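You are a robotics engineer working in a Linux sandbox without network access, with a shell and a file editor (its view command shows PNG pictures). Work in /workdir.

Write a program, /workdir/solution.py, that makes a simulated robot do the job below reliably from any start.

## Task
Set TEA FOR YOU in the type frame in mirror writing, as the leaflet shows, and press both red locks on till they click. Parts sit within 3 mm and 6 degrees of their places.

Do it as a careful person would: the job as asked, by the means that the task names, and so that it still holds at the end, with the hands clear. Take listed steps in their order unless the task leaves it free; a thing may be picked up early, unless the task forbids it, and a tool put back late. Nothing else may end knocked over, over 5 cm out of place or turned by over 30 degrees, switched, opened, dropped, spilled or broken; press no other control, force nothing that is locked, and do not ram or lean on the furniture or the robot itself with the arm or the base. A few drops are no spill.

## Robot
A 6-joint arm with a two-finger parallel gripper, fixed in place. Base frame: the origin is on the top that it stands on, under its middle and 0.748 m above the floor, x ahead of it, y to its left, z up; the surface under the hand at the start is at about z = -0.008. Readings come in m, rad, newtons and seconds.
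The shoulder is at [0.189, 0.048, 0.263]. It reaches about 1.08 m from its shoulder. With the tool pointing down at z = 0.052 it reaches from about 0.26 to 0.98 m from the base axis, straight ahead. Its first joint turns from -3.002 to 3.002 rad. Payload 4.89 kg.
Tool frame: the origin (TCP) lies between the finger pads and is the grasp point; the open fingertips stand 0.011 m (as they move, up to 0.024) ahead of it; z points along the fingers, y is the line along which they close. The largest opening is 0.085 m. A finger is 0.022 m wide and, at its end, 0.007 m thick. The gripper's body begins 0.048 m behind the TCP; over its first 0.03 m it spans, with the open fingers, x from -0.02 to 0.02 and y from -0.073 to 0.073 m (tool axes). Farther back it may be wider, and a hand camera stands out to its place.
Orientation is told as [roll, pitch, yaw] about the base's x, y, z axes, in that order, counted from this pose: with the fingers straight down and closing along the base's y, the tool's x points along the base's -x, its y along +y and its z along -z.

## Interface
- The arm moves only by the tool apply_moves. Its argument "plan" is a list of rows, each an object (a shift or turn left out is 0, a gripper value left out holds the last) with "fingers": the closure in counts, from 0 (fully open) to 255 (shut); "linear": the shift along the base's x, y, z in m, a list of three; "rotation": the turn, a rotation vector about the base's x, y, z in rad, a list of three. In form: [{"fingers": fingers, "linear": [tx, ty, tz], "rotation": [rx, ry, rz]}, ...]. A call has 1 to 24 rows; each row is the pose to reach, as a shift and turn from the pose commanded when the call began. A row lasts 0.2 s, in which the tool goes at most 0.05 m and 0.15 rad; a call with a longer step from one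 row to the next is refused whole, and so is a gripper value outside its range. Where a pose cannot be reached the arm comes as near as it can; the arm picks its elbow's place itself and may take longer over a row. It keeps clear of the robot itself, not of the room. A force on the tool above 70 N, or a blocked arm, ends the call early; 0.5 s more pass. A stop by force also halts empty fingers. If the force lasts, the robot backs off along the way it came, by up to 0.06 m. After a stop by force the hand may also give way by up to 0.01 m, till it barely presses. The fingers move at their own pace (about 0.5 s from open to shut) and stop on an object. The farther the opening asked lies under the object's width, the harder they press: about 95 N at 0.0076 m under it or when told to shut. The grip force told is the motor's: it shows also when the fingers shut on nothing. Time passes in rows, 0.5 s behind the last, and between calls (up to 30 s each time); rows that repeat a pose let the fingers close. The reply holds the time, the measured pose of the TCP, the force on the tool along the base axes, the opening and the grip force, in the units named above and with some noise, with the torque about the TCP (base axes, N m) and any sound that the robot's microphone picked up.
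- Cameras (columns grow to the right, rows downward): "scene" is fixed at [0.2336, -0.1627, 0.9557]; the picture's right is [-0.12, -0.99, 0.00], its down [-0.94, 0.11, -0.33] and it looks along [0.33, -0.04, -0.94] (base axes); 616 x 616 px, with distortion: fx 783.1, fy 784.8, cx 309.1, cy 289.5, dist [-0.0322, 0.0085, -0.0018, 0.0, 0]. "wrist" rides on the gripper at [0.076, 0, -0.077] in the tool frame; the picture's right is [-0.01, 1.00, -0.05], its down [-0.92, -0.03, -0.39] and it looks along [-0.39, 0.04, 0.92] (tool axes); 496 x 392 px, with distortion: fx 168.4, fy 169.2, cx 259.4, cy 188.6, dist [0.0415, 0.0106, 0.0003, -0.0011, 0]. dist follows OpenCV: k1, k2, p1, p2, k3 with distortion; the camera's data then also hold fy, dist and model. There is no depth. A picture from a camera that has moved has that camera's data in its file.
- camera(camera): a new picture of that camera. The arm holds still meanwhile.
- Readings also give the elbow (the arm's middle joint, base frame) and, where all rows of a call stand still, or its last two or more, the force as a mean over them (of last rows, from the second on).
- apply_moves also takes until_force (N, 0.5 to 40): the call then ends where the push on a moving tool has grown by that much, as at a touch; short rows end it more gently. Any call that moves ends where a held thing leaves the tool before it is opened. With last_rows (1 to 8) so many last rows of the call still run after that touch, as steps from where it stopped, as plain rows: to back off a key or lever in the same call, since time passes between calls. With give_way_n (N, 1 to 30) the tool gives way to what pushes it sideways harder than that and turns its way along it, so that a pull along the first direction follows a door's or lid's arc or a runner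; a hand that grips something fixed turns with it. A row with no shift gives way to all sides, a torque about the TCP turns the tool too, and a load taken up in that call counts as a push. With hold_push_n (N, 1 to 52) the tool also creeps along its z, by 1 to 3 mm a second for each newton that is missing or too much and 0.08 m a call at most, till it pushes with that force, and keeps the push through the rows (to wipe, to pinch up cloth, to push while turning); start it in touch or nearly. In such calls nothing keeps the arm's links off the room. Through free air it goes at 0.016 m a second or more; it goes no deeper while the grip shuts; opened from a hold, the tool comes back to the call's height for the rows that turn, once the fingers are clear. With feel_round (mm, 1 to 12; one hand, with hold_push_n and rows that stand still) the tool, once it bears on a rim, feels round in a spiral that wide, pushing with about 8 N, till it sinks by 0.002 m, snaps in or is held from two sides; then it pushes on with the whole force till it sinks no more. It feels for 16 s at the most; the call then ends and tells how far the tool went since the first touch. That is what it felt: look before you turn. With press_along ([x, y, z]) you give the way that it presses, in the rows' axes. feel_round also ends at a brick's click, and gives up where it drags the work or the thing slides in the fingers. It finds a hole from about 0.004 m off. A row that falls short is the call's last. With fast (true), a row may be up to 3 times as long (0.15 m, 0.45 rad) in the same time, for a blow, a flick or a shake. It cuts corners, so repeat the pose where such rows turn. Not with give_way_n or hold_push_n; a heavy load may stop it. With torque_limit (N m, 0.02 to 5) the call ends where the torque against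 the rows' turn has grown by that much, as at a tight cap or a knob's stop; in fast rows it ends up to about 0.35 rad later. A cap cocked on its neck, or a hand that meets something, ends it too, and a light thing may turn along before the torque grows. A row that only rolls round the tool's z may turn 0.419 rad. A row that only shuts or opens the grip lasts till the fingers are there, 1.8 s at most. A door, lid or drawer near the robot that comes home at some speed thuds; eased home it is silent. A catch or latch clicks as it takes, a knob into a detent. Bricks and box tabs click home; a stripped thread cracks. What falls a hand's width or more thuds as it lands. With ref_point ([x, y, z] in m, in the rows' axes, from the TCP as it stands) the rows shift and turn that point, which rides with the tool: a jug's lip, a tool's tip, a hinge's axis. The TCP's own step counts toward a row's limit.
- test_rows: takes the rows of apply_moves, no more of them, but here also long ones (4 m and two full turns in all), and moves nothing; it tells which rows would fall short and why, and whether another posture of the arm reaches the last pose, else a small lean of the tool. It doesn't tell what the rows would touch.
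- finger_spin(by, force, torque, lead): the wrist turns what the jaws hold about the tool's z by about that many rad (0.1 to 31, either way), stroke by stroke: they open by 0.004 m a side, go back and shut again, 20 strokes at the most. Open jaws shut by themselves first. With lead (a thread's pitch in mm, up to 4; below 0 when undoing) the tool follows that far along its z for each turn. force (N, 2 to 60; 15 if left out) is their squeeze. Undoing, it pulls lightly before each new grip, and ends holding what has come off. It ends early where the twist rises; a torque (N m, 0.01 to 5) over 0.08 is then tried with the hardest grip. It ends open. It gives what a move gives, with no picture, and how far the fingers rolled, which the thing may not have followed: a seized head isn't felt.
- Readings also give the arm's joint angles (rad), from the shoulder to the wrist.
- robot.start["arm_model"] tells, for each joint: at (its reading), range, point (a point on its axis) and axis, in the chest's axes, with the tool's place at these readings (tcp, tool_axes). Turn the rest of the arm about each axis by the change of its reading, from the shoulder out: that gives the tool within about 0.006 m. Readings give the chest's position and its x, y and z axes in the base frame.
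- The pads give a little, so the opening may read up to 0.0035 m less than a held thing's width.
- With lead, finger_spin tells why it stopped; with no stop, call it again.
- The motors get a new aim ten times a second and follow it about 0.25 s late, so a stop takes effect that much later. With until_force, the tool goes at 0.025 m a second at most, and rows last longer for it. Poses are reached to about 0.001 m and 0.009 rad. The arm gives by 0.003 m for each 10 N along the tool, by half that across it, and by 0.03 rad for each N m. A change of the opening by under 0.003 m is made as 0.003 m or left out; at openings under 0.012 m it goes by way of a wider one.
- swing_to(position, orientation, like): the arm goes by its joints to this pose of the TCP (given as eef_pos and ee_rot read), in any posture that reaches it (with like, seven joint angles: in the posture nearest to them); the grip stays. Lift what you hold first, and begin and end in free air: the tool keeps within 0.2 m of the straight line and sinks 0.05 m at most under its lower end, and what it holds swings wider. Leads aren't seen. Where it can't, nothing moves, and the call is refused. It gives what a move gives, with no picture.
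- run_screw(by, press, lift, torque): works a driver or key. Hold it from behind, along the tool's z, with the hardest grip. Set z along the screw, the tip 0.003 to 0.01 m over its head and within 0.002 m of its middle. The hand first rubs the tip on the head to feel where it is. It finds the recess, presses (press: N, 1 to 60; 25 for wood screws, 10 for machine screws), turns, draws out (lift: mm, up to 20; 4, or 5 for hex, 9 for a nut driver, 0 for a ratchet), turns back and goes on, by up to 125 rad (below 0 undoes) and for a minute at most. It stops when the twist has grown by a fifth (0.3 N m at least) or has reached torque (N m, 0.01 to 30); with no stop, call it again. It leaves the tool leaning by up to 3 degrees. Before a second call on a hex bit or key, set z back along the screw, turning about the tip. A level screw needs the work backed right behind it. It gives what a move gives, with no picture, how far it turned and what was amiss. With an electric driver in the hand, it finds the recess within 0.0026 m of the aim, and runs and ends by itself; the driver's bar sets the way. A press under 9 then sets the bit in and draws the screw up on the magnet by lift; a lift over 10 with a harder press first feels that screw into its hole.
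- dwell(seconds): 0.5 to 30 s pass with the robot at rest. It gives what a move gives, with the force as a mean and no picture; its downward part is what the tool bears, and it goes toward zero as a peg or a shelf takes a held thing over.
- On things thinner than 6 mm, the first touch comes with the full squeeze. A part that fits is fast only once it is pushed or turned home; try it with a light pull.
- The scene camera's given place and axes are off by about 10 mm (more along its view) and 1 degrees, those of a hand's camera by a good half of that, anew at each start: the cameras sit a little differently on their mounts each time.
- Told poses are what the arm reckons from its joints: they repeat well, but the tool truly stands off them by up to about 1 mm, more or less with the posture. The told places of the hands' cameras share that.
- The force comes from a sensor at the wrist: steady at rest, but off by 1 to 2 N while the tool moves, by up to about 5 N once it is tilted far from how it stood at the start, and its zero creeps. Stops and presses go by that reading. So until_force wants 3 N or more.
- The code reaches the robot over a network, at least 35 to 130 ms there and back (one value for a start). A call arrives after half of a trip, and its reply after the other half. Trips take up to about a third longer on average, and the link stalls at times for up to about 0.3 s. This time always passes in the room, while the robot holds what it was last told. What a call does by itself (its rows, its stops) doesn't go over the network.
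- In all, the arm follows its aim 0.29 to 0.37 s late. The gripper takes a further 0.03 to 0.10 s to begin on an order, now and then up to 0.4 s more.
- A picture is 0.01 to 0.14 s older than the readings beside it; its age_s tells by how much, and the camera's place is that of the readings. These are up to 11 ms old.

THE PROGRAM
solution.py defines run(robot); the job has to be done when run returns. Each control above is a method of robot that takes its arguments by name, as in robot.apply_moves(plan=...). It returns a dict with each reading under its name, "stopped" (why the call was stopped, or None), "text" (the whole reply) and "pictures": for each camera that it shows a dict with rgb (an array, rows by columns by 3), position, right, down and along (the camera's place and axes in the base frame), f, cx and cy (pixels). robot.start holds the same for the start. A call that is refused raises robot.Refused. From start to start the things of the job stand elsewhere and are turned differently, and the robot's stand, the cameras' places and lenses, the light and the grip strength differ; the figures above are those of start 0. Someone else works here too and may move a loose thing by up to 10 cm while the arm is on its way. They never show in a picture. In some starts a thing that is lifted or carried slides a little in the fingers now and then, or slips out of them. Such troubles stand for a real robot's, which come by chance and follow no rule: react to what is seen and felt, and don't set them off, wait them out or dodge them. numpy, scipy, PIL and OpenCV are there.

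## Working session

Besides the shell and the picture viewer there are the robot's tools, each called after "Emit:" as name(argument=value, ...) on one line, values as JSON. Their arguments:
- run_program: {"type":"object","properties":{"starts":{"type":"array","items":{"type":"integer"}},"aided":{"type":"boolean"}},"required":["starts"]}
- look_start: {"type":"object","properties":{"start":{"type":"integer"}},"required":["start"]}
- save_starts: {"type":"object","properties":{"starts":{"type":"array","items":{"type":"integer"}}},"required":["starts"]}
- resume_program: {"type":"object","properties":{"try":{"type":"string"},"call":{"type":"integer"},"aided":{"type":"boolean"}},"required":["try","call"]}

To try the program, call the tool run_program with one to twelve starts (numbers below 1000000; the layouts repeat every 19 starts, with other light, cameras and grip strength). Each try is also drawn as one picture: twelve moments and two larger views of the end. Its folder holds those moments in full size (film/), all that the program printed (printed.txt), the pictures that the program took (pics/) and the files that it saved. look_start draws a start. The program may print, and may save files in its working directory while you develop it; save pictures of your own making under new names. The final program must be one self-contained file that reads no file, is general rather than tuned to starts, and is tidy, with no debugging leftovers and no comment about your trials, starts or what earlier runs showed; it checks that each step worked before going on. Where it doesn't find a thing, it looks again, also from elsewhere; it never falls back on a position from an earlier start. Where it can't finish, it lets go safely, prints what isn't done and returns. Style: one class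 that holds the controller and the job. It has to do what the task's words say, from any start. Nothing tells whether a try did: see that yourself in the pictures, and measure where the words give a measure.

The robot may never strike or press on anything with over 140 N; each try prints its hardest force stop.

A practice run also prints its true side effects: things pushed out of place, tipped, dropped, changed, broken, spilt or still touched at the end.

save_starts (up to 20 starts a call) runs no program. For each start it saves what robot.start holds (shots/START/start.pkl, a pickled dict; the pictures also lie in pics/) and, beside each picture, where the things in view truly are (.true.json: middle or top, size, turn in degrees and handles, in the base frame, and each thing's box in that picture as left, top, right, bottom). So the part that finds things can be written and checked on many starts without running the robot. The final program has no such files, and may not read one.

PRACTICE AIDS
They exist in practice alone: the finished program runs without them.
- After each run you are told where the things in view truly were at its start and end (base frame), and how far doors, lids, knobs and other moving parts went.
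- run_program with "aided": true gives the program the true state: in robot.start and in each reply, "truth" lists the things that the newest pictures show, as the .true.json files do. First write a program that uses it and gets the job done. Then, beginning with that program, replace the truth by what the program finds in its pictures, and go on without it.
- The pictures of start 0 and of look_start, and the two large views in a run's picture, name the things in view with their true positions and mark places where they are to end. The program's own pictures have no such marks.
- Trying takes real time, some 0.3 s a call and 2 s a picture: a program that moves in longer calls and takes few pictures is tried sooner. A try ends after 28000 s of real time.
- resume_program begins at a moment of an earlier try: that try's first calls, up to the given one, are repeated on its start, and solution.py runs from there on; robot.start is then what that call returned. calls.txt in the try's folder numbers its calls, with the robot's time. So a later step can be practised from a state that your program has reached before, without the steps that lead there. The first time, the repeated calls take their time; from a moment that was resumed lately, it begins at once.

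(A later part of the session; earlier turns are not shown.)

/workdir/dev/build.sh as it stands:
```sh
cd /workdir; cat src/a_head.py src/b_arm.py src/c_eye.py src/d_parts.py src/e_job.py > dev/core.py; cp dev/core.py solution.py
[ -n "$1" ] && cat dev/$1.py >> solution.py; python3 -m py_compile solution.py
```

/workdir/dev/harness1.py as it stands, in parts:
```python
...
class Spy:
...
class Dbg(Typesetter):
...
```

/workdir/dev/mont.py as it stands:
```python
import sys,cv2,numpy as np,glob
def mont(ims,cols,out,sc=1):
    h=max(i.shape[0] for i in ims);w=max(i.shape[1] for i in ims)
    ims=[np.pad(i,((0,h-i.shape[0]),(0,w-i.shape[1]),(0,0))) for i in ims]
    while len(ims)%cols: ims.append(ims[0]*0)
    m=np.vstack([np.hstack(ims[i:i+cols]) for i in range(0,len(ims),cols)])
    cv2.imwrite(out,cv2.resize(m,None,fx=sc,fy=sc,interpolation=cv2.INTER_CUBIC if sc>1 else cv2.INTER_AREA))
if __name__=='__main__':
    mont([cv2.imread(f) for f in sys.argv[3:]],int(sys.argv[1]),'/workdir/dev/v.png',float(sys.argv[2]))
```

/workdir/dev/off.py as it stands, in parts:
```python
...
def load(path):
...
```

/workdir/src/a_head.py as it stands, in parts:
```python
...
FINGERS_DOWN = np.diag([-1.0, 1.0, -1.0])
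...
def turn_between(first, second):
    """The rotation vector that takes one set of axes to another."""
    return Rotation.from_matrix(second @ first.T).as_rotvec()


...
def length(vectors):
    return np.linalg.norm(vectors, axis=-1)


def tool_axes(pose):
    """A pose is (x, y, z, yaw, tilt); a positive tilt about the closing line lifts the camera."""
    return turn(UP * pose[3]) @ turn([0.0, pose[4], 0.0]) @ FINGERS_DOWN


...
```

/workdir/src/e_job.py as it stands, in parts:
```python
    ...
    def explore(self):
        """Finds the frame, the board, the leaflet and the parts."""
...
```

Emit:
run_program(starts=[20,21,22,23,24,26,28,29,30,31,34,36], aided=true)

```text
start 20: the program ran to its end; ended at 1005 s after 727 calls; force stops 0; side effects: none; picture: runs/022_start20/film.png
truly, at the start (base frame, m): leaf block middle [0.487, -0.415, 0.018], turned 6.0 degrees; letter a block middle [0.182, -0.476, 0.006], turned 143.0 degrees; letter e block middle [0.259, -0.753, 0.018], turned 132.0 degrees; letter t block middle [0.327, -0.109, 0.006], turned -74.0 degrees; leaf block middle [0.423, -0.203, 0.018], turned 153.0 degrees; letter u block middle [0.233, -0.686, 0.018], turned 92.0 degrees; letter o block middle [0.178, -0.562, 0.006], turned 117.0 degrees; letter y block middle [0.3, -0.285, 0.018], turned -27.0 degrees; space block middle [0.44, -0.286, 0.015], turned -178.0 degrees; letter r block middle [0.38, -0.734, 0.018], turned -155.0 degrees; letter o block middle [0.425, -0.337, 0.018], turned -62.0 degrees; letter f block middle [0.407, -0.595, 0.018], turned 68.0 degrees; red lock middle [0.419, -0.416, 0.014], turned -120.0 degrees; red lock middle [0.463, -0.334, 0.014], turned 173.0 degrees; leaflet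 middle [0.624, -0.411, 0.127], turned -84.0 degrees; letter l block middle [0.22, -0.186, 0.018], turned -83.0 degrees
truly, at the end (base frame, m): leaf block middle [0.356, -0.468, 0.026], turned -83.0 degrees; letter a block middle [0.349, -0.407, 0.026], turned -83.0 degrees; letter e block middle [0.351, -0.425, 0.026], turned -83.0 degrees; letter t block middle [0.353, -0.442, 0.026], turned -83.0 degrees; leaf block middle [0.346, -0.381, 0.026], turned 96.0 degrees; letter u block middle [0.301, -0.376, 0.026], turned -83.0 degrees; letter o block middle [0.312, -0.464, 0.026], turned 97.0 degrees; letter y block middle [0.306, -0.411, 0.026], turned -83.0 degrees; space block middle [0.308, -0.429, 0.023], turned 97.0 degrees; letter r block middle [0.309, -0.447, 0.026], turned -83.0 degrees; letter o block middle [0.304, -0.394, 0.026], turned 97.0 degrees; letter f block middle [0.313, -0.482, 0.026], turned -83.0 degrees; red lock middle [0.359, -0.495, 0.024], turned -84.0 degrees; red lock middle [0.316, -0.5, 0.024], turned -83.0 degrees; type frame middle [0.33, -0.435, 0.014], turned -83.0 degrees; teal project board middle [0.35, -0.433, 0.0], turned -83.0 degrees
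The type is set; both locks have clicked.
cpu 76 pics 102 tests 196 clicks 2 fails ['T', 'R'] ['drop', 'drop'] worst [1.4 1. ] bad [] (0)

start 21: the program ran to its end; ended at 757 s after 507 calls; force stops 0; side effects: none; picture: runs/022_start21/film.png
truly, at the start (base frame, m): leaf block middle [0.207, -0.778, 0.02], turned 14.0 degrees; letter a block middle [0.001, -0.815, 0.02], turned 48.0 degrees; letter e block middle [0.075, -0.509, 0.02], turned -36.0 degrees; letter t block middle [0.08, -0.857, 0.02], turned -70.0 degrees; leaf block middle [0.261, -0.745, 0.02], turned 73.0 degrees; letter u block middle [-0.023, -0.647, 0.009], turned -107.0 degrees; letter o block middle [0.247, -0.275, 0.02], turned 142.0 degrees; letter y block middle [0.289, -0.546, 0.02], turned 174.0 degrees; space block middle [0.159, -0.679, 0.017], turned -13.0 degrees; letter r block middle [0.09, -0.737, 0.02], turned 32.0 degrees; letter o block middle [0.183, -0.357, 0.02], turned 176.0 degrees; letter f block middle [0.095, -0.475, 0.02], turned -117.0 degrees; red lock middle [0.337, -0.473, 0.016], turned 128.0 degrees; red lock middle [0.294, -0.449, 0.016], turned -139.0 degrees; type frame middle [0.156, -0.563, 0.016], turned -104.0 degrees; letter l block middle [0.141, -0.284, 0.02], turned -104.0 degrees
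truly, at the end (base frame, m): leaf block middle [0.169, -0.603, 0.028], turned 76.0 degrees; letter a block middle [0.183, -0.543, 0.028], turned -104.0 degrees; letter e block middle [0.179, -0.56, 0.028], turned -104.0 degrees; letter t block middle [0.175, -0.577, 0.028], turned -104.0 degrees; leaf block middle [0.19, -0.518, 0.028], turned 76.0 degrees; letter u block middle [0.15, -0.498, 0.028], turned -104.0 degrees; letter o block middle [0.128, -0.583, 0.028], turned 77.0 degrees; letter y block middle [0.141, -0.532, 0.028], turned -104.0 degrees; space block middle [0.137, -0.549, 0.025], turned -104.0 degrees; letter r block middle [0.133, -0.566, 0.028], turned -104.0 degrees; letter o block middle [0.146, -0.515, 0.028], turned 76.0 degrees; letter f block middle [0.125, -0.601, 0.028], turned -104.0 degrees; red lock middle [0.12, -0.618, 0.027], turned -104.0 degrees; red lock middle [0.162, -0.628, 0.027], turned 76.0 degrees; type frame middle [0.156, -0.563, 0.016], turned -104.0 degrees; teal project board middle [0.175, -0.568, 0.003], turned -104.0 degrees
The type is set; both locks have clicked.
cpu 42 pics 73 tests 114 clicks 2 fails [] [] worst [1.3 1. ] bad [] (0)

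start 22: the program ran to its end; ended at 770 s after 524 calls; force stops 0; side effects: none; picture: runs/022_start22/film.png
truly, at the start (base frame, m): leaf block middle [0.223, 0.696, 0.019], turned 120.0 degrees; letter a block middle [0.4, 0.441, 0.007], turned 5.0 degrees; letter e block middle [0.001, 0.293, 0.019], turned 49.0 degrees; letter t block middle [0.031, 0.558, 0.019], turned 161.0 degrees; leaf block middle [0.066, 0.418, 0.019], turned 146.0 degrees; letter u block middle [0.161, 0.593, 0.019], turned -137.0 degrees; letter o block middle [0.234, 0.286, 0.007], turned 2.0 degrees; letter y block middle [0.377, 0.729, 0.019], turned 140.0 degrees; space block middle [0.303, 0.569, 0.016], turned 125.0 degrees; letter r block middle [0.514, 0.596, 0.007], turned 22.0 degrees; letter o block middle [0.298, 0.463, 0.019], turned 88.0 degrees; letter f block middle [-0.01, 0.485, 0.019], turned 35.0 degrees; red lock middle [0.095, 0.366, 0.015], turned 15.0 degrees; red lock middle [0.158, 0.641, 0.015], turned -22.0 degrees; leaflet middle [0.018, 0.734, 0.129], turned 45.0 degrees; type frame middle [0.209, 0.507, 0.015], turned 44.0 degrees
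truly, at the end (base frame, m): leaf block middle [0.22, 0.547, 0.027], turned 44.0 degrees; letter a block middle [0.176, 0.505, 0.026], turned 44.0 degrees; letter e block middle [0.189, 0.517, 0.026], turned 44.0 degrees; letter t block middle [0.201, 0.528, 0.026], turned 44.0 degrees; leaf block middle [0.158, 0.488, 0.026], turned 44.0 degrees; letter u block middle [0.181, 0.452, 0.026], turned 44.0 degrees; letter o block middle [0.242, 0.51, 0.026], turned 44.0 degrees; letter y block middle [0.206, 0.475, 0.026], turned 44.0 degrees; space block middle [0.218, 0.487, 0.024], turned 44.0 degrees; letter r block middle [0.23, 0.498, 0.026], turned 44.0 degrees; letter o block middle [0.193, 0.464, 0.026], turned 44.0 degrees; letter f block middle [0.255, 0.521, 0.027], turned 44.0 degrees; red lock middle [0.267, 0.534, 0.025], turned -136.0 degrees; red lock middle [0.238, 0.564, 0.025], turned -136.0 degrees; type frame middle [0.209, 0.508, 0.015], turned 44.0 degrees; teal project board middle [0.196, 0.521, 0.002], turned 44.0 degrees
The type is set; both locks have clicked.
cpu 42 pics 75 tests 118 clicks 2 fails [] [] worst [1.9 0. ] bad [] (0)

start 23: the program ran to its end; ended at 826 s after 577 calls; force stops 0; side effects: none; picture: runs/022_start23/film.png
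truly, at the start (base frame, m): leaf block middle [0.651, -0.388, 0.021], turned 124.0 degrees; letter a block middle [0.363, -0.203, 0.021], turned 82.0 degrees; letter e block middle [0.384, -0.35, 0.021], turned -105.0 degrees; letter t block middle [0.615, -0.436, 0.021], turned 180.0 degrees; leaf block middle [0.38, -0.095, 0.021], turned -99.0 degrees; letter u block middle [0.44, -0.075, 0.021], turned -142.0 degrees; letter o block middle [0.362, -0.44, 0.01], turned 129.0 degrees; letter y block middle [0.618, -0.316, 0.021], turned -155.0 degrees; space block middle [0.535, -0.13, 0.019], turned -167.0 degrees; letter r block middle [0.426, -0.58, 0.01], turned 38.0 degrees; letter o block middle [0.377, -0.011, 0.021], turned 79.0 degrees; letter f block middle [0.515, -0.518, 0.021], turned -64.0 degrees; red lock middle [0.403, -0.178, 0.018], turned 128.0 degrees; red lock middle [0.486, -0.108, 0.018], turned -97.0 degrees; letter p block middle [0.48, -0.502, 0.021], turned -49.0 degrees; type frame middle [0.439, -0.289, 0.018], turned -57.0 degrees
truly, at the end (base frame, m): leaf block middle [0.477, -0.308, 0.029], turned 122.0 degrees; letter a block middle [0.445, -0.257, 0.029], turned -58.0 degrees; letter e block middle [0.454, -0.272, 0.029], turned -58.0 degrees; letter t block middle [0.463, -0.286, 0.029], turned -58.0 degrees; leaf block middle [0.43, -0.234, 0.029], turned -58.0 degrees; letter u block middle [0.388, -0.25, 0.029], turned -58.0 degrees; letter o block middle [0.398, -0.264, 0.029], turned -58.0 degrees; letter y block middle [0.407, -0.279, 0.029], turned -58.0 degrees; space block middle [0.416, -0.294, 0.026], turned 122.0 degrees; letter r block middle [0.426, -0.309, 0.029], turned -57.0 degrees; letter o block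 middle [0.436, -0.324, 0.029], turned 123.0 degrees; letter f block middle [0.445, -0.339, 0.029], turned -57.0 degrees; red lock middle [0.491, -0.331, 0.028], turned 122.0 degrees; red lock middle [0.455, -0.354, 0.028], turned 123.0 degrees; type frame middle [0.44, -0.29, 0.018], turned -58.0 degrees; teal project board middle [0.455, -0.279, 0.004], turned -57.0 degrees
The type is set; both locks have clicked.
cpu 44 pics 77 tests 148 clicks 2 fails [] [] worst [1.7 1. ] bad [] (0)

start 24: the program ran to its end; ended at 1767 s after 1219 calls; force stops 0; side effects: none; picture: runs/022_start24/film.png
truly, at the start (base frame, m): leaf block middle [0.347, -0.582, 0.015], turned -155.0 degrees; letter a block middle [0.06, -0.394, 0.004], turned 171.0 degrees; letter e block middle [0.261, -0.631, 0.015], turned 142.0 degrees; letter t block middle [0.118, -0.451, 0.015], turned 164.0 degrees; leaf block middle [0.204, -0.307, 0.015], turned -2.0 degrees; letter u block middle [0.082, -0.608, 0.015], turned -133.0 degrees; letter o block middle [0.31, -0.359, 0.015], turned 49.0 degrees; letter y block middle [0.213, -0.628, 0.015], turned -128.0 degrees; space block middle [0.246, -0.148, 0.013], turned -26.0 degrees; letter r block middle [0.298, -0.271, 0.015], turned -59.0 degrees; letter o block middle [0.219, -0.769, 0.004], turned -116.0 degrees; letter f block middle [0.128, -0.268, 0.015], turned -170.0 degrees; red lock middle [0.313, -0.228, 0.012], turned 20.0 degrees; red lock middle [0.198, -0.546, 0.012], turned 7.0 degrees; leaflet middle [0.486, -0.51, 0.125], turned -95.0 degrees; type frame middle [0.205, -0.428, 0.012], turned -93.0 degrees
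truly, at the end (base frame, m): leaf block middle [0.224, -0.465, 0.023], turned 87.0 degrees; letter a block middle [0.226, -0.404, 0.023], turned -93.0 degrees; letter e block middle [0.225, -0.422, 0.023], turned -93.0 degrees; letter t block middle [0.224, -0.439, 0.023], turned -93.0 degrees; leaf block middle [0.228, -0.378, 0.023], turned -93.0 degrees; letter u block middle [0.185, -0.366, 0.023], turned -93.0 degrees; letter o block middle [0.184, -0.383, 0.023], turned 87.0 degrees; letter y block middle [0.183, -0.4, 0.023], turned -93.0 degrees; space block middle [0.183, -0.418, 0.02], turned -93.0 degrees; letter r block middle [0.181, -0.436, 0.023], turned -93.0 degrees; letter o block middle [0.18, -0.453, 0.023], turned -93.0 degrees; letter f block middle [0.179, -0.471, 0.023], turned -93.0 degrees; red lock middle [0.178, -0.489, 0.022], turned 87.0 degrees; red lock middle [0.222, -0.491, 0.022], turned -93.0 degrees; type frame middle [0.204, -0.428, 0.012], turned -93.0 degrees; teal project board middle [0.223, -0.429, -0.002], turned -93.0 degrees
The type is set; both locks have clicked.
cpu 144 pics 192 tests 381 clicks 2 fails ['lock', 'lock', 'lock', 'lock'] ['drop', 'drop'] worst [1.5 0. ] bad [] (0)

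start 26: the program ran to its end; ended at 865 s after 579 calls; force stops 0; side effects: none; picture: runs/022_start26/film.png
truly, at the start (base frame, m): leaf block middle [0.48, -0.597, 0.017], turned 38.0 degrees; letter a block middle [0.534, -0.387, 0.017], turned -80.0 degrees; letter e block middle [0.509, -0.5, 0.017], turned -97.0 degrees; letter t block middle [0.259, -0.266, 0.017], turned 21.0 degrees; leaf block middle [0.352, -0.163, 0.017], turned -177.0 degrees; letter u block middle [0.296, -0.566, 0.006], turned -37.0 degrees; letter o block middle [0.402, -0.148, 0.017], turned -92.0 degrees; letter y block middle [0.473, -0.351, 0.017], turned -154.0 degrees; space block middle [0.265, -0.342, 0.014], turned 29.0 degrees; letter r block middle [0.301, -0.482, 0.017], turned 130.0 degrees; letter o block middle [0.537, -0.72, 0.006], turned 25.0 degrees; letter f block middle [0.448, -0.184, 0.017], turned 112.0 degrees; red lock middle [0.509, -0.238, 0.013], turned 76.0 degrees; red lock middle [0.42, -0.222, 0.013], turned 164.0 degrees; letter l block middle [0.269, -0.169, 0.017], turned -75.0 degrees; type frame middle [0.414, -0.402, 0.013], turned -75.0 degrees
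truly, at the end (base frame, m): leaf block middle [0.442, -0.43, 0.024], turned 104.0 degrees; letter a block middle [0.428, -0.372, 0.024], turned -76.0 degrees; letter e block middle [0.432, -0.389, 0.024], turned -76.0 degrees; letter t block middle [0.436, -0.405, 0.024], turned -76.0 degrees; leaf block middle [0.421, -0.348, 0.024], turned 104.0 degrees; letter u block middle [0.378, -0.35, 0.024], turned -75.0 degrees; letter o block middle [0.383, -0.366, 0.024], turned -75.0 degrees; letter y block middle [0.387, -0.382, 0.024], turned -75.0 degrees; space block middle [0.391, -0.399, 0.022], turned 105.0 degrees; letter r block middle [0.395, -0.415, 0.024], turned -75.0 degrees; letter o block middle [0.4, -0.432, 0.024], turned 105.0 degrees; letter f block middle [0.404, -0.449, 0.024], turned -76.0 degrees; red lock middle [0.449, -0.455, 0.023], turned 105.0 degrees; red lock middle [0.408, -0.466, 0.023], turned -75.0 degrees; type frame middle [0.414, -0.402, 0.013], turned -75.0 degrees; teal project board middle [0.432, -0.397, 0.0], turned -75.0 degrees
The type is set; both locks have clicked.
cpu 55 pics 85 tests 132 clicks 2 fails ['O'] ['drop'] worst [1.4 1. ] bad [] (0)

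start 28: the program ran to its end; ended at 994 s after 654 calls; force stops 0; side effects: none; picture: runs/022_start28/film.png
truly, at the start (base frame, m): leaf block middle [0.415, -0.618, 0.013], turned -124.0 degrees; letter a block middle [0.176, -0.324, 0.001], turned 103.0 degrees; letter e block middle [0.257, -0.408, 0.013], turned -179.0 degrees; letter t block middle [0.562, -0.457, 0.013], turned 162.0 degrees; leaf block middle [0.357, -0.26, 0.013], turned 5.0 degrees; letter u block middle [0.264, -0.644, 0.001], turned 91.0 degrees; letter o block middle [0.525, -0.621, 0.013], turned -80.0 degrees; letter y block middle [0.504, -0.332, 0.013], turned 108.0 degrees; space block middle [0.288, -0.433, 0.01], turned 123.0 degrees; letter r block middle [0.488, -0.592, 0.013], turned -125.0 degrees; letter o block middle [0.451, -0.31, 0.013], turned 151.0 degrees; letter f block middle [0.387, -0.151, 0.013], turned -135.0 degrees; red lock middle [0.502, -0.264, 0.009], turned 132.0 degrees; red lock middle [0.525, -0.551, 0.009], turned -119.0 degrees; leaflet middle [0.66, -0.329, 0.123], turned -77.0 degrees; type frame middle [0.379, -0.395, 0.009], turned -77.0 degrees
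truly, at the end (base frame, m): leaf block middle [0.406, -0.425, 0.02], turned -77.0 degrees; letter a block middle [0.393, -0.366, 0.02], turned -77.0 degrees; letter e block middle [0.396, -0.383, 0.02], turned -77.0 degrees; letter t block middle [0.4, -0.399, 0.02], turned -77.0 degrees; leaf block middle [0.387, -0.341, 0.02], turned -77.0 degrees; letter u block middle [0.343, -0.343, 0.02], turned -77.0 degrees; letter o block middle [0.362, -0.426, 0.02], turned -78.0 degrees; letter y block middle [0.351, -0.376, 0.02], turned -77.0 degrees; space block middle [0.355, -0.393, 0.017], turned 102.0 degrees; letter r block middle [0.358, -0.409, 0.02], turned -78.0 degrees; letter o block middle [0.347, -0.359, 0.02], turned 103.0 degrees; letter f block middle [0.366, -0.443, 0.02], turned -77.0 degrees; red lock middle [0.412, -0.45, 0.019], turned -78.0 degrees; red lock middle [0.37, -0.46, 0.019], turned 103.0 degrees; type frame middle [0.377, -0.396, 0.009], turned -77.0 degrees; teal project board middle [0.398, -0.39, -0.004], turned -77.0 degrees
The type is set; both locks have clicked.
cpu 57 pics 101 tests 143 clicks 2 fails ['lock'] [] worst [1.2 1. ] bad [] (0)

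start 29: the program did not end by itself; ended at 73 s after 77 calls; force stops 0; side effects: none; picture: runs/022_start29/film.png
truly, at the start (base frame, m): leaf block middle [0.511, -0.367, 0.014], turned -65.0 degrees; letter a block middle [0.22, -0.383, 0.014], turned 167.0 degrees; letter e block middle [0.533, -0.418, 0.014], turned 133.0 degrees; letter t block middle [0.249, -0.343, 0.014], turned -81.0 degrees; leaf block middle [0.491, -0.448, 0.014], turned 156.0 degrees; letter u block middle [0.431, -0.203, 0.003], turned -163.0 degrees; letter o block middle [0.606, -0.234, 0.003], turned 19.0 degrees; letter y block middle [0.553, -0.523, 0.014], turned 132.0 degrees; space block middle [0.459, -0.284, 0.012], turned 61.0 degrees; letter r block middle [0.087, -0.282, 0.014], turned -107.0 degrees; letter o block middle [0.073, -0.351, 0.014], turned -93.0 degrees; letter f block middle [0.178, -0.375, 0.014], turned 103.0 degrees; red lock middle [0.6, -0.385, 0.011], turned -176.0 degrees; red lock middle [0.325, -0.491, 0.011], turned -95.0 degrees; type frame middle [0.377, -0.361, 0.011], turned 172.0 degrees; teal project board middle [0.375, -0.38, -0.003], turned 172.0 degrees
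truly, at the end (base frame, m): leaf block middle [0.511, -0.367, 0.014], turned -65.0 degrees; letter a block middle [0.22, -0.383, 0.014], turned 167.0 degrees; letter e block middle [0.533, -0.418, 0.014], turned 133.0 degrees; letter t block middle [0.249, -0.343, 0.014], turned -81.0 degrees; leaf block middle [0.491, -0.448, 0.014], turned 156.0 degrees; letter u block middle [0.431, -0.203, 0.003], turned -163.0 degrees; letter o block middle [0.606, -0.234, 0.003], turned 19.0 degrees; letter y block middle [0.553, -0.523, 0.014], turned 132.0 degrees; space block middle [0.459, -0.284, 0.012], turned 61.0 degrees; letter r block middle [0.087, -0.282, 0.014], turned -107.0 degrees; letter o block middle [0.073, -0.351, 0.014], turned -93.0 degrees; letter f block middle [0.178, -0.375, 0.014], turned 103.0 degrees; red lock middle [0.6, -0.385, 0.011], turned -176.0 degrees; red lock middle [0.325, -0.491, 0.011], turned -95.0 degrees; letter p block middle [0.193, -0.251, 0.014], turned -180.0 degrees; type frame middle [0.377, -0.361, 0.011], turned 172.0 degrees

start 30: the program ran to its end; ended at 885 s after 574 calls; force stops 0; side effects: none; picture: runs/022_start30/film.png
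truly, at the start (base frame, m): leaf block middle [0.402, -0.65, 0.014], turned 93.0 degrees; letter a block middle [0.36, -0.695, 0.014], turned 166.0 degrees; letter e block middle [0.227, -0.656, 0.014], turned -16.0 degrees; letter t block middle [0.216, -0.399, 0.014], turned 53.0 degrees; leaf block middle [0.49, -0.27, 0.014], turned -84.0 degrees; letter u block middle [0.215, -0.762, 0.002], turned 116.0 degrees; letter o block middle [0.45, -0.644, 0.014], turned -43.0 degrees; letter y block middle [0.331, -0.733, 0.014], turned 142.0 degrees; space block middle [0.501, -0.512, 0.011], turned 35.0 degrees; letter r block middle [0.436, -0.215, 0.014], turned -2.0 degrees; letter o block middle [0.488, -0.375, 0.014], turned -155.0 degrees; letter f block middle [0.307, -0.251, 0.014], turned 39.0 degrees; red lock middle [0.324, -0.166, 0.01], turned 61.0 degrees; red lock middle [0.354, -0.628, 0.01], turned -34.0 degrees; leaflet middle [0.632, -0.422, 0.123], turned -85.0 degrees; type frame middle [0.344, -0.448, 0.01], turned -85.0 degrees
truly, at the end (base frame, m): leaf block middle [0.363, -0.486, 0.022], turned 92.0 degrees; letter a block middle [0.36, -0.423, 0.022], turned -88.0 degrees; letter e block middle [0.36, -0.441, 0.022], turned -88.0 degrees; letter t block middle [0.361, -0.458, 0.022], turned -88.0 degrees; leaf block middle [0.359, -0.397, 0.022], turned -88.0 degrees; letter u block middle [0.315, -0.39, 0.022], turned -88.0 degrees; letter o block middle [0.318, -0.478, 0.022], turned -87.0 degrees; letter y block middle [0.316, -0.425, 0.022], turned -88.0 degrees; space block middle [0.317, -0.442, 0.019], turned -88.0 degrees; letter r block middle [0.317, -0.46, 0.022], turned -87.0 degrees; letter o block middle [0.315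, -0.407, 0.022], turned 92.0 degrees; letter f block middle [0.319, -0.495, 0.022], turned -87.0 degrees; red lock middle [0.32, -0.513, 0.021], turned -87.0 degrees; red lock middle [0.363, -0.511, 0.021], turned -88.0 degrees; type frame middle [0.339, -0.45, 0.01], turned -88.0 degrees; teal project board middle [0.364, -0.446, -0.003], turned -85.0 degrees
The type is set; both locks have clicked.
cpu 46 pics 88 tests 131 clicks 2 fails [] [] worst [1.5 1. ] bad [] (0)

start 31: the program ran to its end; ended at 899 s after 637 calls; force stops 0; side effects: none; picture: runs/022_start31/film.png
truly, at the start (base frame, m): leaf block middle [0.233, -0.49, 0.021], turned 22.0 degrees; letter a block middle [0.204, -0.334, 0.021], turned 47.0 degrees; letter e block middle [0.362, -0.49, 0.021], turned -146.0 degrees; letter t block middle [0.524, -0.525, 0.021], turned -79.0 degrees; leaf block middle [0.489, -0.588, 0.021], turned 93.0 degrees; letter u block middle [0.068, -0.451, 0.021], turned -124.0 degrees; letter o block middle [0.571, -0.274, 0.009], turned 158.0 degrees; letter y block middle [0.148, -0.228, 0.021], turned 0.0 degrees; space block middle [0.128, -0.377, 0.018], turned 140.0 degrees; letter r block middle [0.406, -0.553, 0.021], turned -98.0 degrees; letter o block middle [0.627, -0.503, 0.021], turned -107.0 degrees; letter f block middle [0.289, -0.303, 0.021], turned -74.0 degrees; red lock middle [0.178, -0.441, 0.017], turned -91.0 degrees; red lock middle [0.242, -0.551, 0.017], turned -97.0 degrees; leaflet middle [0.254, -0.681, 0.13], turned 165.0 degrees; type frame middle [0.327, -0.4, 0.017], turned 165.0 degrees
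truly, at the end (base frame, m): leaf block middle [0.373, -0.434, 0.029], turned 165.0 degrees; letter a block middle [0.347, -0.428, 0.029], turned 165.0 degrees; letter e block middle [0.33, -0.423, 0.029], turned 165.0 degrees; letter t block middle [0.314, -0.419, 0.029], turned 165.0 degrees; leaf block middle [0.288, -0.412, 0.029], turned 165.0 degrees; letter u block middle [0.392, -0.395, 0.029], turned 165.0 degrees; letter o block middle [0.375, -0.39, 0.029], turned 165.0 degrees; letter y block middle [0.358, -0.385, 0.029], turned 165.0 degrees; space block middle [0.341, -0.381, 0.026], turned 165.0 degrees; letter r block middle [0.324, -0.376, 0.029], turned 165.0 degrees; letter o block middle [0.307, -0.372, 0.029], turned -15.0 degrees; letter f block middle [0.289, -0.367, 0.029], turned 165.0 degrees; red lock middle [0.262, -0.405, 0.028], turned -15.0 degrees; red lock middle [0.273, -0.363, 0.028], turned -15.0 degrees; type frame middle [0.327, -0.4, 0.017], turned 165.0 degrees; teal project board middle [0.322, -0.42, 0.004], turned 165.0 degrees
The type is set; both locks have clicked.
cpu 58 pics 88 tests 188 clicks 2 fails ['leaf'] [] worst [1.8 0. ] bad [] (0)

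start 34: the program ran to its end; ended at 1216 s after 861 calls; force stops 0; side effects: none; picture: runs/022_start34/film.png
truly, at the start (base frame, m): leaf block middle [0.228, 0.749, 0.022], turned -10.0 degrees; letter a block middle [0.277, 0.38, 0.008], turned -178.0 degrees; letter e block middle [0.029, 0.523, 0.022], turned 14.0 degrees; letter t block middle [0.362, 0.749, 0.022], turned -107.0 degrees; leaf block middle [0.153, 0.687, 0.022], turned -25.0 degrees; letter u block middle [0.423, 0.528, 0.011], turned -80.0 degrees; letter o block middle [0.343, 0.461, 0.008], turned 79.0 degrees; letter y block middle [0.192, 0.357, 0.022], turned -22.0 degrees; letter r block middle [0.312, 0.713, 0.022], turned -136.0 degrees; letter o block middle [0.106, 0.404, 0.022], turned 2.0 degrees; letter f block middle [0.062, 0.593, 0.022], turned -2.0 degrees; red lock middle [0.089, 0.631, 0.018], turned 141.0 degrees; red lock middle [0.137, 0.605, 0.018], turned -19.0 degrees; letter p block middle [0.386, 0.622, 0.022], turned 53.0 degrees; type frame middle [0.186, 0.537, 0.018], turned 45.0 degrees; teal project board middle [0.173, 0.551, 0.005], turned 45.0 degrees
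truly, at the end (base frame, m): leaf block middle [0.196, 0.578, 0.029], turned 45.0 degrees; letter a block middle [0.153, 0.534, 0.029], turned 45.0 degrees; letter e block middle [0.165, 0.547, 0.029], turned 45.0 degrees; letter t block middle [0.178, 0.558, 0.029], turned 45.0 degrees; leaf block middle [0.135, 0.516, 0.029], turned -135.0 degrees; letter u block middle [0.159, 0.48, 0.029], turned 45.0 degrees; letter o block middle [0.22, 0.54, 0.029], turned -135.0 degrees; letter y block middle [0.183, 0.504, 0.029], turned 45.0 degrees; space block middle [0.195, 0.516, 0.027], turned 45.0 degrees; letter r block middle [0.207, 0.528, 0.029], turned 45.0 degrees; letter o block middle [0.171, 0.492, 0.029], turned 45.0 degrees; letter f block middle [0.231, 0.553, 0.029], turned 45.0 degrees; red lock middle [0.214, 0.596, 0.028], turned -135.0 degrees; red lock middle [0.245, 0.565, 0.028], turned 45.0 degrees; type frame middle [0.186, 0.537, 0.018], turned 45.0 degrees; teal project board middle [0.173, 0.551, 0.005], turned 45.0 degrees
The type is set; both locks have clicked.
cpu 131 pics 142 tests 217 clicks 2 fails ['leaf', 'O', 'O', 'lock', 'lock'] ['drop', 'drop', 'drop', 'drop', 'drop'] worst [1.3 0. ] bad [] (0)

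start 36: the program ran to its end; ended at 1162 s after 741 calls; force stops 0; side effects: none; picture: runs/022_start36/film.png
truly, at the start (base frame, m): leaf block middle [0.328, -0.229, 0.018], turned -130.0 degrees; letter a block middle [0.464, -0.097, 0.018], turned 34.0 degrees; letter e block middle [0.228, -0.269, 0.018], turned -46.0 degrees; letter t block middle [0.811, -0.087, 0.007], turned -151.0 degrees; leaf block middle [0.604, -0.262, 0.018], turned -5.0 degrees; letter u block middle [0.613, -0.085, 0.018], turned 156.0 degrees; letter o block middle [0.594, -0.008, 0.007], turned 160.0 degrees; letter y block middle [0.501, -0.295, 0.018], turned -51.0 degrees; space block middle [0.555, -0.046, 0.016], turned 89.0 degrees; letter r block middle [0.399, -0.351, 0.018], turned -179.0 degrees; letter o block middle [0.587, -0.298, 0.018], turned 25.0 degrees; letter f block middle [0.396, -0.297, 0.018], turned -78.0 degrees; red lock middle [0.454, -0.335, 0.015], turned -10.0 degrees; red lock middle [0.651, -0.227, 0.015], turned 126.0 degrees; letter l block middle [0.723, -0.046, 0.018], turned -166.0 degrees
truly, at the end (base frame, m): leaf block middle [0.551, -0.192, 0.026], turned 15.0 degrees; letter a block middle [0.526, -0.199, 0.026], turned -165.0 degrees; letter e block middle [0.509, -0.203, 0.026], turned -165.0 degrees; letter t block middle [0.493, -0.207, 0.026], turned -165.0 degrees; leaf block middle [0.468, -0.214, 0.026], turned 15.0 degrees; letter u block middle [0.548, -0.148, 0.026], turned -166.0 degrees; letter o block middle [0.465, -0.17, 0.026], turned 14.0 degrees; letter y block middle [0.515, -0.157, 0.026], turned -166.0 degrees; space block middle [0.499, -0.161, 0.023], turned -166.0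 degrees; letter r block middle [0.482, -0.165, 0.026], turned -166.0 degrees; letter o block middle [0.532, -0.153, 0.026], turned 14.0 degrees; letter f block middle [0.447, -0.175, 0.026], turned -166.0 degrees; red lock middle [0.431, -0.179, 0.025], turned 14.0 degrees; red lock middle [0.442, -0.22, 0.025], turned -166.0 degrees; type frame middle [0.496, -0.184, 0.015], turned -166.0 degrees; teal project board middle [0.5, -0.203, 0.001], turned -166.0 degrees
The type is set; both locks have clicked.
cpu 106 pics 118 tests 194 clicks 2 fails ['leaf', 'T', 'T'] [] worst [2.4 1. ] bad [] (0)
```

```bash
cd /workdir && ls runs/022_start29 runs/022_start29/pics | grep -v json | tr '\n' ' '; tail -8 runs/022_start29/calls.txt; sed -n 74,100p runs/021_start10/calls.txt | tr '\n' ';'; for f in $(ls runs/022_start29/pics/*.json | tail -3); do echo $f; cat $f; echo; done; ls runs/021_start10/pics | grep png | sed -n 17,22p;  python3 -c "import cv2; print(cv2.__version__)"; tail -2 runs/021_start10/calls.txt; ls runs/021_start10/pics | tail -1
```

```text
runs/022_start29: calls.txt film film.png pics printed.txt solution.py  runs/022_start29/pics: 000_scene.png 000_wrist.png 005_wrist.png 010_wrist.png 014_wrist.png 019_wrist.png 024_wrist.png 028_wrist.png 033_wrist.png 039_wrist.png 044_wrist.png 049_wrist.png 053_wrist.png 058_wrist.png 062_wrist.png 067_wrist.png 071_wrist.png 076_wrist.png 080_wrist.png 088_wrist.png 70 68.9 s camera
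71 69.0 s test_rows
72 69.0 s test_rows
73 69.1 s test_rows
74 69.1 s test_rows
75 72.4 s apply_moves
76 73.3 s apply_moves
77 73.4 s camera
74 75.5 s test_rows;75 75.6 s test_rows;76 75.7 s test_rows;77 75.8 s test_rows;78 79.0 s apply_moves;79 80.0 s apply_moves;80 80.2 s camera;81 106.2 s test_rows;82 106.3 s test_rows;83 106.4 s test_rows;84 110.7 s apply_moves;85 111.7 s apply_moves;86 111.8 s camera;87 112.8 s apply_moves;88 115.0 s apply_moves;89 117.1 s apply_moves;90 118.5 s apply_moves;91 118.6 s test_rows;92 122.2 s apply_moves;93 123.2 s apply_moves;94 123.3 s camera;95 124.4 s apply_moves;96 126.4 s apply_moves;97 130.2 s apply_moves;98 131.6 s apply_moves;99 133.0 s apply_moves;100 134.2 s apply_moves;runs/022_start29/pics/076_wrist.json
{"position": [0.3597, -0.2161, 0.212], "right": [0.1466, 0.987, -0.0655], "down": [0.8862, -0.1017, 0.4522], "along": [0.4396, -0.1244, -0.8896], "f": 190.6, "cx": 262.9, "cy": 188.4, "fy": 191.0, "dist": [0.0652, -0.0123, 0.0019, -0.0003, 0], "model": "radial", "age_s": 0.04}
runs/022_start29/pics/080_wrist.json
{"position": [0.2351, -0.1989, 0.2119], "right": [0.1466, 0.987, -0.0654], "down": [0.8859, -0.1017, 0.4526], "along": [0.44, -0.1243, -0.8893], "f": 190.6, "cx": 262.9, "cy": 188.4, "fy": 191.0, "dist": [0.0652, -0.0123, 0.0019, -0.0003, 0], "model": "radial", "age_s": 0.044}
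runs/022_start29/pics/088_wrist.json
{"position": [0.1631, -0.2212, 0.2402], "right": [0.9948, -0.0748, -0.0702], "down": [-0.035, -0.8906, 0.4535], "along": [-0.0964, -0.4487, -0.8885], "f": 190.6, "cx": 262.9, "cy": 188.4, "fy": 191.0, "dist": [0.0652, -0.0123, 0.0019, -0.0003, 0], "model": "radial", "age_s": 0.037}
071_wrist.png
076_wrist.png
080_wrist.png
091_wrist.png
098_wrist.png
108_wrist.png
4.12.0
571 706.8 s camera
572 708.1 s apply_moves
616_wrist.png
```

```bash
cd /workdir && cat > dev/replay.py <<'E'
from off import *
import json,faulthandler,resource; faulthandler.enable(); resource.setrlimit(resource.RLIMIT_AS,(3.3e9.__int__(),)*2)
r=sys.argv[1]; start=pickle.load(open(f"shots/{r.split('start')[1]}/start.pkl",'rb'))
P=[dict(json.load(open(f)),rgb=cv2.imread(f[:-4]+'png')[...,::-1]) for f in sorted(glob.glob(r+'/pics/*_wrist.json'))][1:]
ax=lambda p:Rotation.from_matrix(np.column_stack([p['right'],p['down'],p['along']])).as_matrix()
class R(Fake):
    def camera(s,camera): return {'pictures':{'wrist':P.pop(0)}}
class J(Typesetter):
    def send(s,*a,**k): return True
    def rise(s,h): pass
    def travel(s,goal,gap=None):
        if not P: return False
        A=ax(P[0])@mount.T; p=P[0]['position']-A@s.camera_place
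        if length(p-goal[:3])>.02 or length(turn_between(A,tool_axes(goal)))>.2: return False
        s.reply=dict(s.reply,eef_pos=p,ee_rot=Rotation.from_matrix(A@FINGERS_DOWN).as_euler('xyz')); s.aim,s.aim_axes=p,A; return True
j=J(R(start)); mount=j.aim_axes.T@ax(start['pictures']['wrist'])
t=time.time(); j.explore(); print(len(P),time.time()-t,j.board,[p.name for p in j.loose],resource.getrusage(0).ru_maxrss/1e3)
E
python3 dev/replay.py runs/022_start29 2>&1 | tail -20; python3 dev/replay.py runs/018_start10 2>&1 | tail -20
```

```text
0 24.124338626861572 namespace(centre=array([ 0.3744, -0.3795,  0.0023]), axes=array([[-0.9903, -0.139 ,  0.    ],
       [ 0.139 , -0.9903,  0.    ],
       [ 0.    ,  0.    ,  1.    ]]), size=array([0.618, 0.312, 0.   ])) ['leaf', 'leaf', 'P', 'A', 'F', 'T', 'E', 'Y', 'R', 'L', 'O', 'O', 'U', 'lock', 'lock', 'space'] 422.732
0 25.615863800048828 namespace(centre=array([ 0.3737, -0.3795,  0.0029]), axes=array([[-0.9904, -0.1383,  0.    ],
       [ 0.1383, -0.9904,  0.    ],
       [ 0.    ,  0.    ,  1.    ]]), size=array([0.62 , 0.312, 0.   ])) ['leaf', 'F', 'leaf', 'E', 'T', 'P', 'Y', 'A', 'L', 'O', 'U', 'R', 'O', 'lock', 'lock', 'space'] 428.732
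```

```bash
cd /workdir && cat dev/harness1.py > dev/harness5.py && cat >> dev/harness5.py <<'E'
def run(robot):
    import faulthandler,sys,resource,os
    f=open('fault.txt','w'); faulthandler.enable(f); faulthandler.dump_traceback_later(60,True,f)
    print({k:resource.getrlimit(getattr(resource,k)) for k in dir(resource) if k.startswith('RLIMIT') and resource.getrlimit(getattr(resource,k))[0]!=-1},os.cpu_count(),cv2.getNumThreads(),flush=True)
    j=Dbg(Spy(robot)); j.explore(); print('rss',resource.getrusage(0).ru_maxrss/1e3,flush=True)
E
sh dev/build.sh harness5; (nohup sh -c 'for i in $(seq 100); do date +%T; free -m | sed -n 2p; ps -eo rss,pcpu,comm --sort=-rss | sed -n 2,3p; sleep 3; done' > /tmp/mon.txt 2>&1 &) ; dmesg 2>/dev/null | tail -5
```

```text
(no output)
```

Emit:
run_program(starts=[29], aided=true)

```text
start 29: the program ran to its end; ended at 74 s after 77 calls; force stops 0; side effects: none; picture: runs/023_start29/film.png
truly, at the start (base frame, m): leaf block middle [0.511, -0.367, 0.014], turned -65.0 degrees; letter a block middle [0.22, -0.383, 0.014], turned 167.0 degrees; letter e block middle [0.533, -0.418, 0.014], turned 133.0 degrees; letter t block middle [0.249, -0.343, 0.014], turned -81.0 degrees; leaf block middle [0.491, -0.448, 0.014], turned 156.0 degrees; letter u block middle [0.431, -0.203, 0.003], turned -163.0 degrees; letter o block middle [0.606, -0.234, 0.003], turned 19.0 degrees; letter y block middle [0.553, -0.523, 0.014], turned 132.0 degrees; space block middle [0.459, -0.284, 0.012], turned 61.0 degrees; letter r block middle [0.087, -0.282, 0.014], turned -107.0 degrees; letter o block middle [0.073, -0.351, 0.014], turned -93.0 degrees; letter f block middle [0.178, -0.375, 0.014],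 turned 103.0 degrees; red lock middle [0.6, -0.385, 0.011], turned -176.0 degrees; red lock middle [0.325, -0.491, 0.011], turned -95.0 degrees; type frame middle [0.377, -0.361, 0.011], turned 172.0 degrees; teal project board middle [0.375, -0.38, -0.003], turned 172.0 degrees
truly, at the end (base frame, m): leaf block middle [0.511, -0.367, 0.014], turned -65.0 degrees; letter a block middle [0.22, -0.383, 0.014], turned 167.0 degrees; letter e block middle [0.533, -0.418, 0.014], turned 133.0 degrees; letter t block middle [0.249, -0.343, 0.014], turned -81.0 degrees; leaf block middle [0.491, -0.448, 0.014], turned 156.0 degrees; letter u block middle [0.431, -0.203, 0.003], turned -163.0 degrees; letter o block middle [0.606, -0.234, 0.003], turned 19.0 degrees; letter y block middle [0.553, -0.523, 0.014], turned 132.0 degrees; space block middle [0.459, -0.284, 0.012], turned 61.0 degrees; letter r block middle [0.087, -0.282, 0.014], turned -107.0 degrees; letter o block middle [0.073, -0.351, 0.014], turned -93.0 degrees; letter f block middle [0.178, -0.375, 0.014], turned 103.0 degrees; red lock middle [0.6, -0.385, 0.011], turned -176.0 degrees; red lock middle [0.325, -0.491, 0.011], turned -95.0 degrees; letter p block middle [0.193, -0.251, 0.014], turned -180.0 degrees; type frame middle [0.377, -0.361, 0.011], turned 172.0 degrees
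{'RLIMIT_CORE': (0, -1), 'RLIMIT_MEMLOCK': (8388608, 8388608), 'RLIMIT_MSGQUEUE': (819200, 819200), 'RLIMIT_NICE': (0, 0), 'RLIMIT_NOFILE': (20000, 20000), 'RLIMIT_NPROC': (15873, 15873), 'RLIMIT_OFILE': (20000, 20000), 'RLIMIT_RTPRIO': (0, 0), 'RLIMIT_SIGPENDING': (15873, 15873), 'RLIMIT_STACK': (8388608, -1)} 2 2
     frame pic 17 18 fit 0.90 moved [-0. -0.] 0.0 true off [0.1 0.3]
     frame pic 17 18 fit 0.90 moved [-0. -0.] -0.0 true off [0.1 0.3]
  STOCK pic 17 leaf:2.9 T:2.9 leaf:2.9 P:2.8 A:2.8 F:2.8 E:2.7 Y:2.7 R:2.7 L:2.6 O:2.5 U:2.5 O:2.0 lock~:1.8 lock~:1.8 space:1.6 missing {}
rss 430.42
```

```bash
cd /workdir && cat runs/023_start29/fault.txt | head -30; paste - - - - < /tmp/mon.txt | tr -s ' ' | awk 'NR%4==0' | head -20
```

```text
Timeout (0:01:00)!
Thread 0x00007fe9eb0f5780 (most recent call first):
  File "solution.py", line 535 in project
  File "solution.py", line 912 in best_views
  File "solution.py", line 931 in match_face
  File "solution.py", line 950 in <genexpr>
  File "solution.py", line 948 in read
  File "solution.py", line 964 in find_parts
  File "solution.py", line 1093 in take_stock
  File "solution.py", line 1551 in take_stock
  File "solution.py", line 1490 in explore
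  File "solution.py", line 1601 in run
  File "<frozen runpy>", line 88 in _run_code
  File "<frozen runpy>", line 203 in _run_module_as_main
17:36:46	Mem: 3984 338 3242 13 635 3645	15088 0.4 python3.13	14228 0.7 process_api
17:36:58	Mem: 3984 404 3161 13 652 3580	113068 9.7 python3.13	15316 0.7 process_api
17:37:10	Mem: 3984 440 3123 13 653 3544	145904 4.1 python3.13	15288 0.7 python3.13
17:37:22	Mem: 3984 453 3147 13 616 3531	165436 4.7 python3.13	15288 0.6 python3.13
17:37:34	Mem: 3984 493 3118 13 605 3491	204332 3.7 python3.13	15324 0.7 process_api
17:37:46	Mem: 3984 656 2952 13 608 3328	390072 18.1 python3.13	15312 0.5 python3.13
17:37:58	Mem: 3984 685 2923 13 608 3299	390048 33.9 python3.13	15312 0.4 python3.13
```

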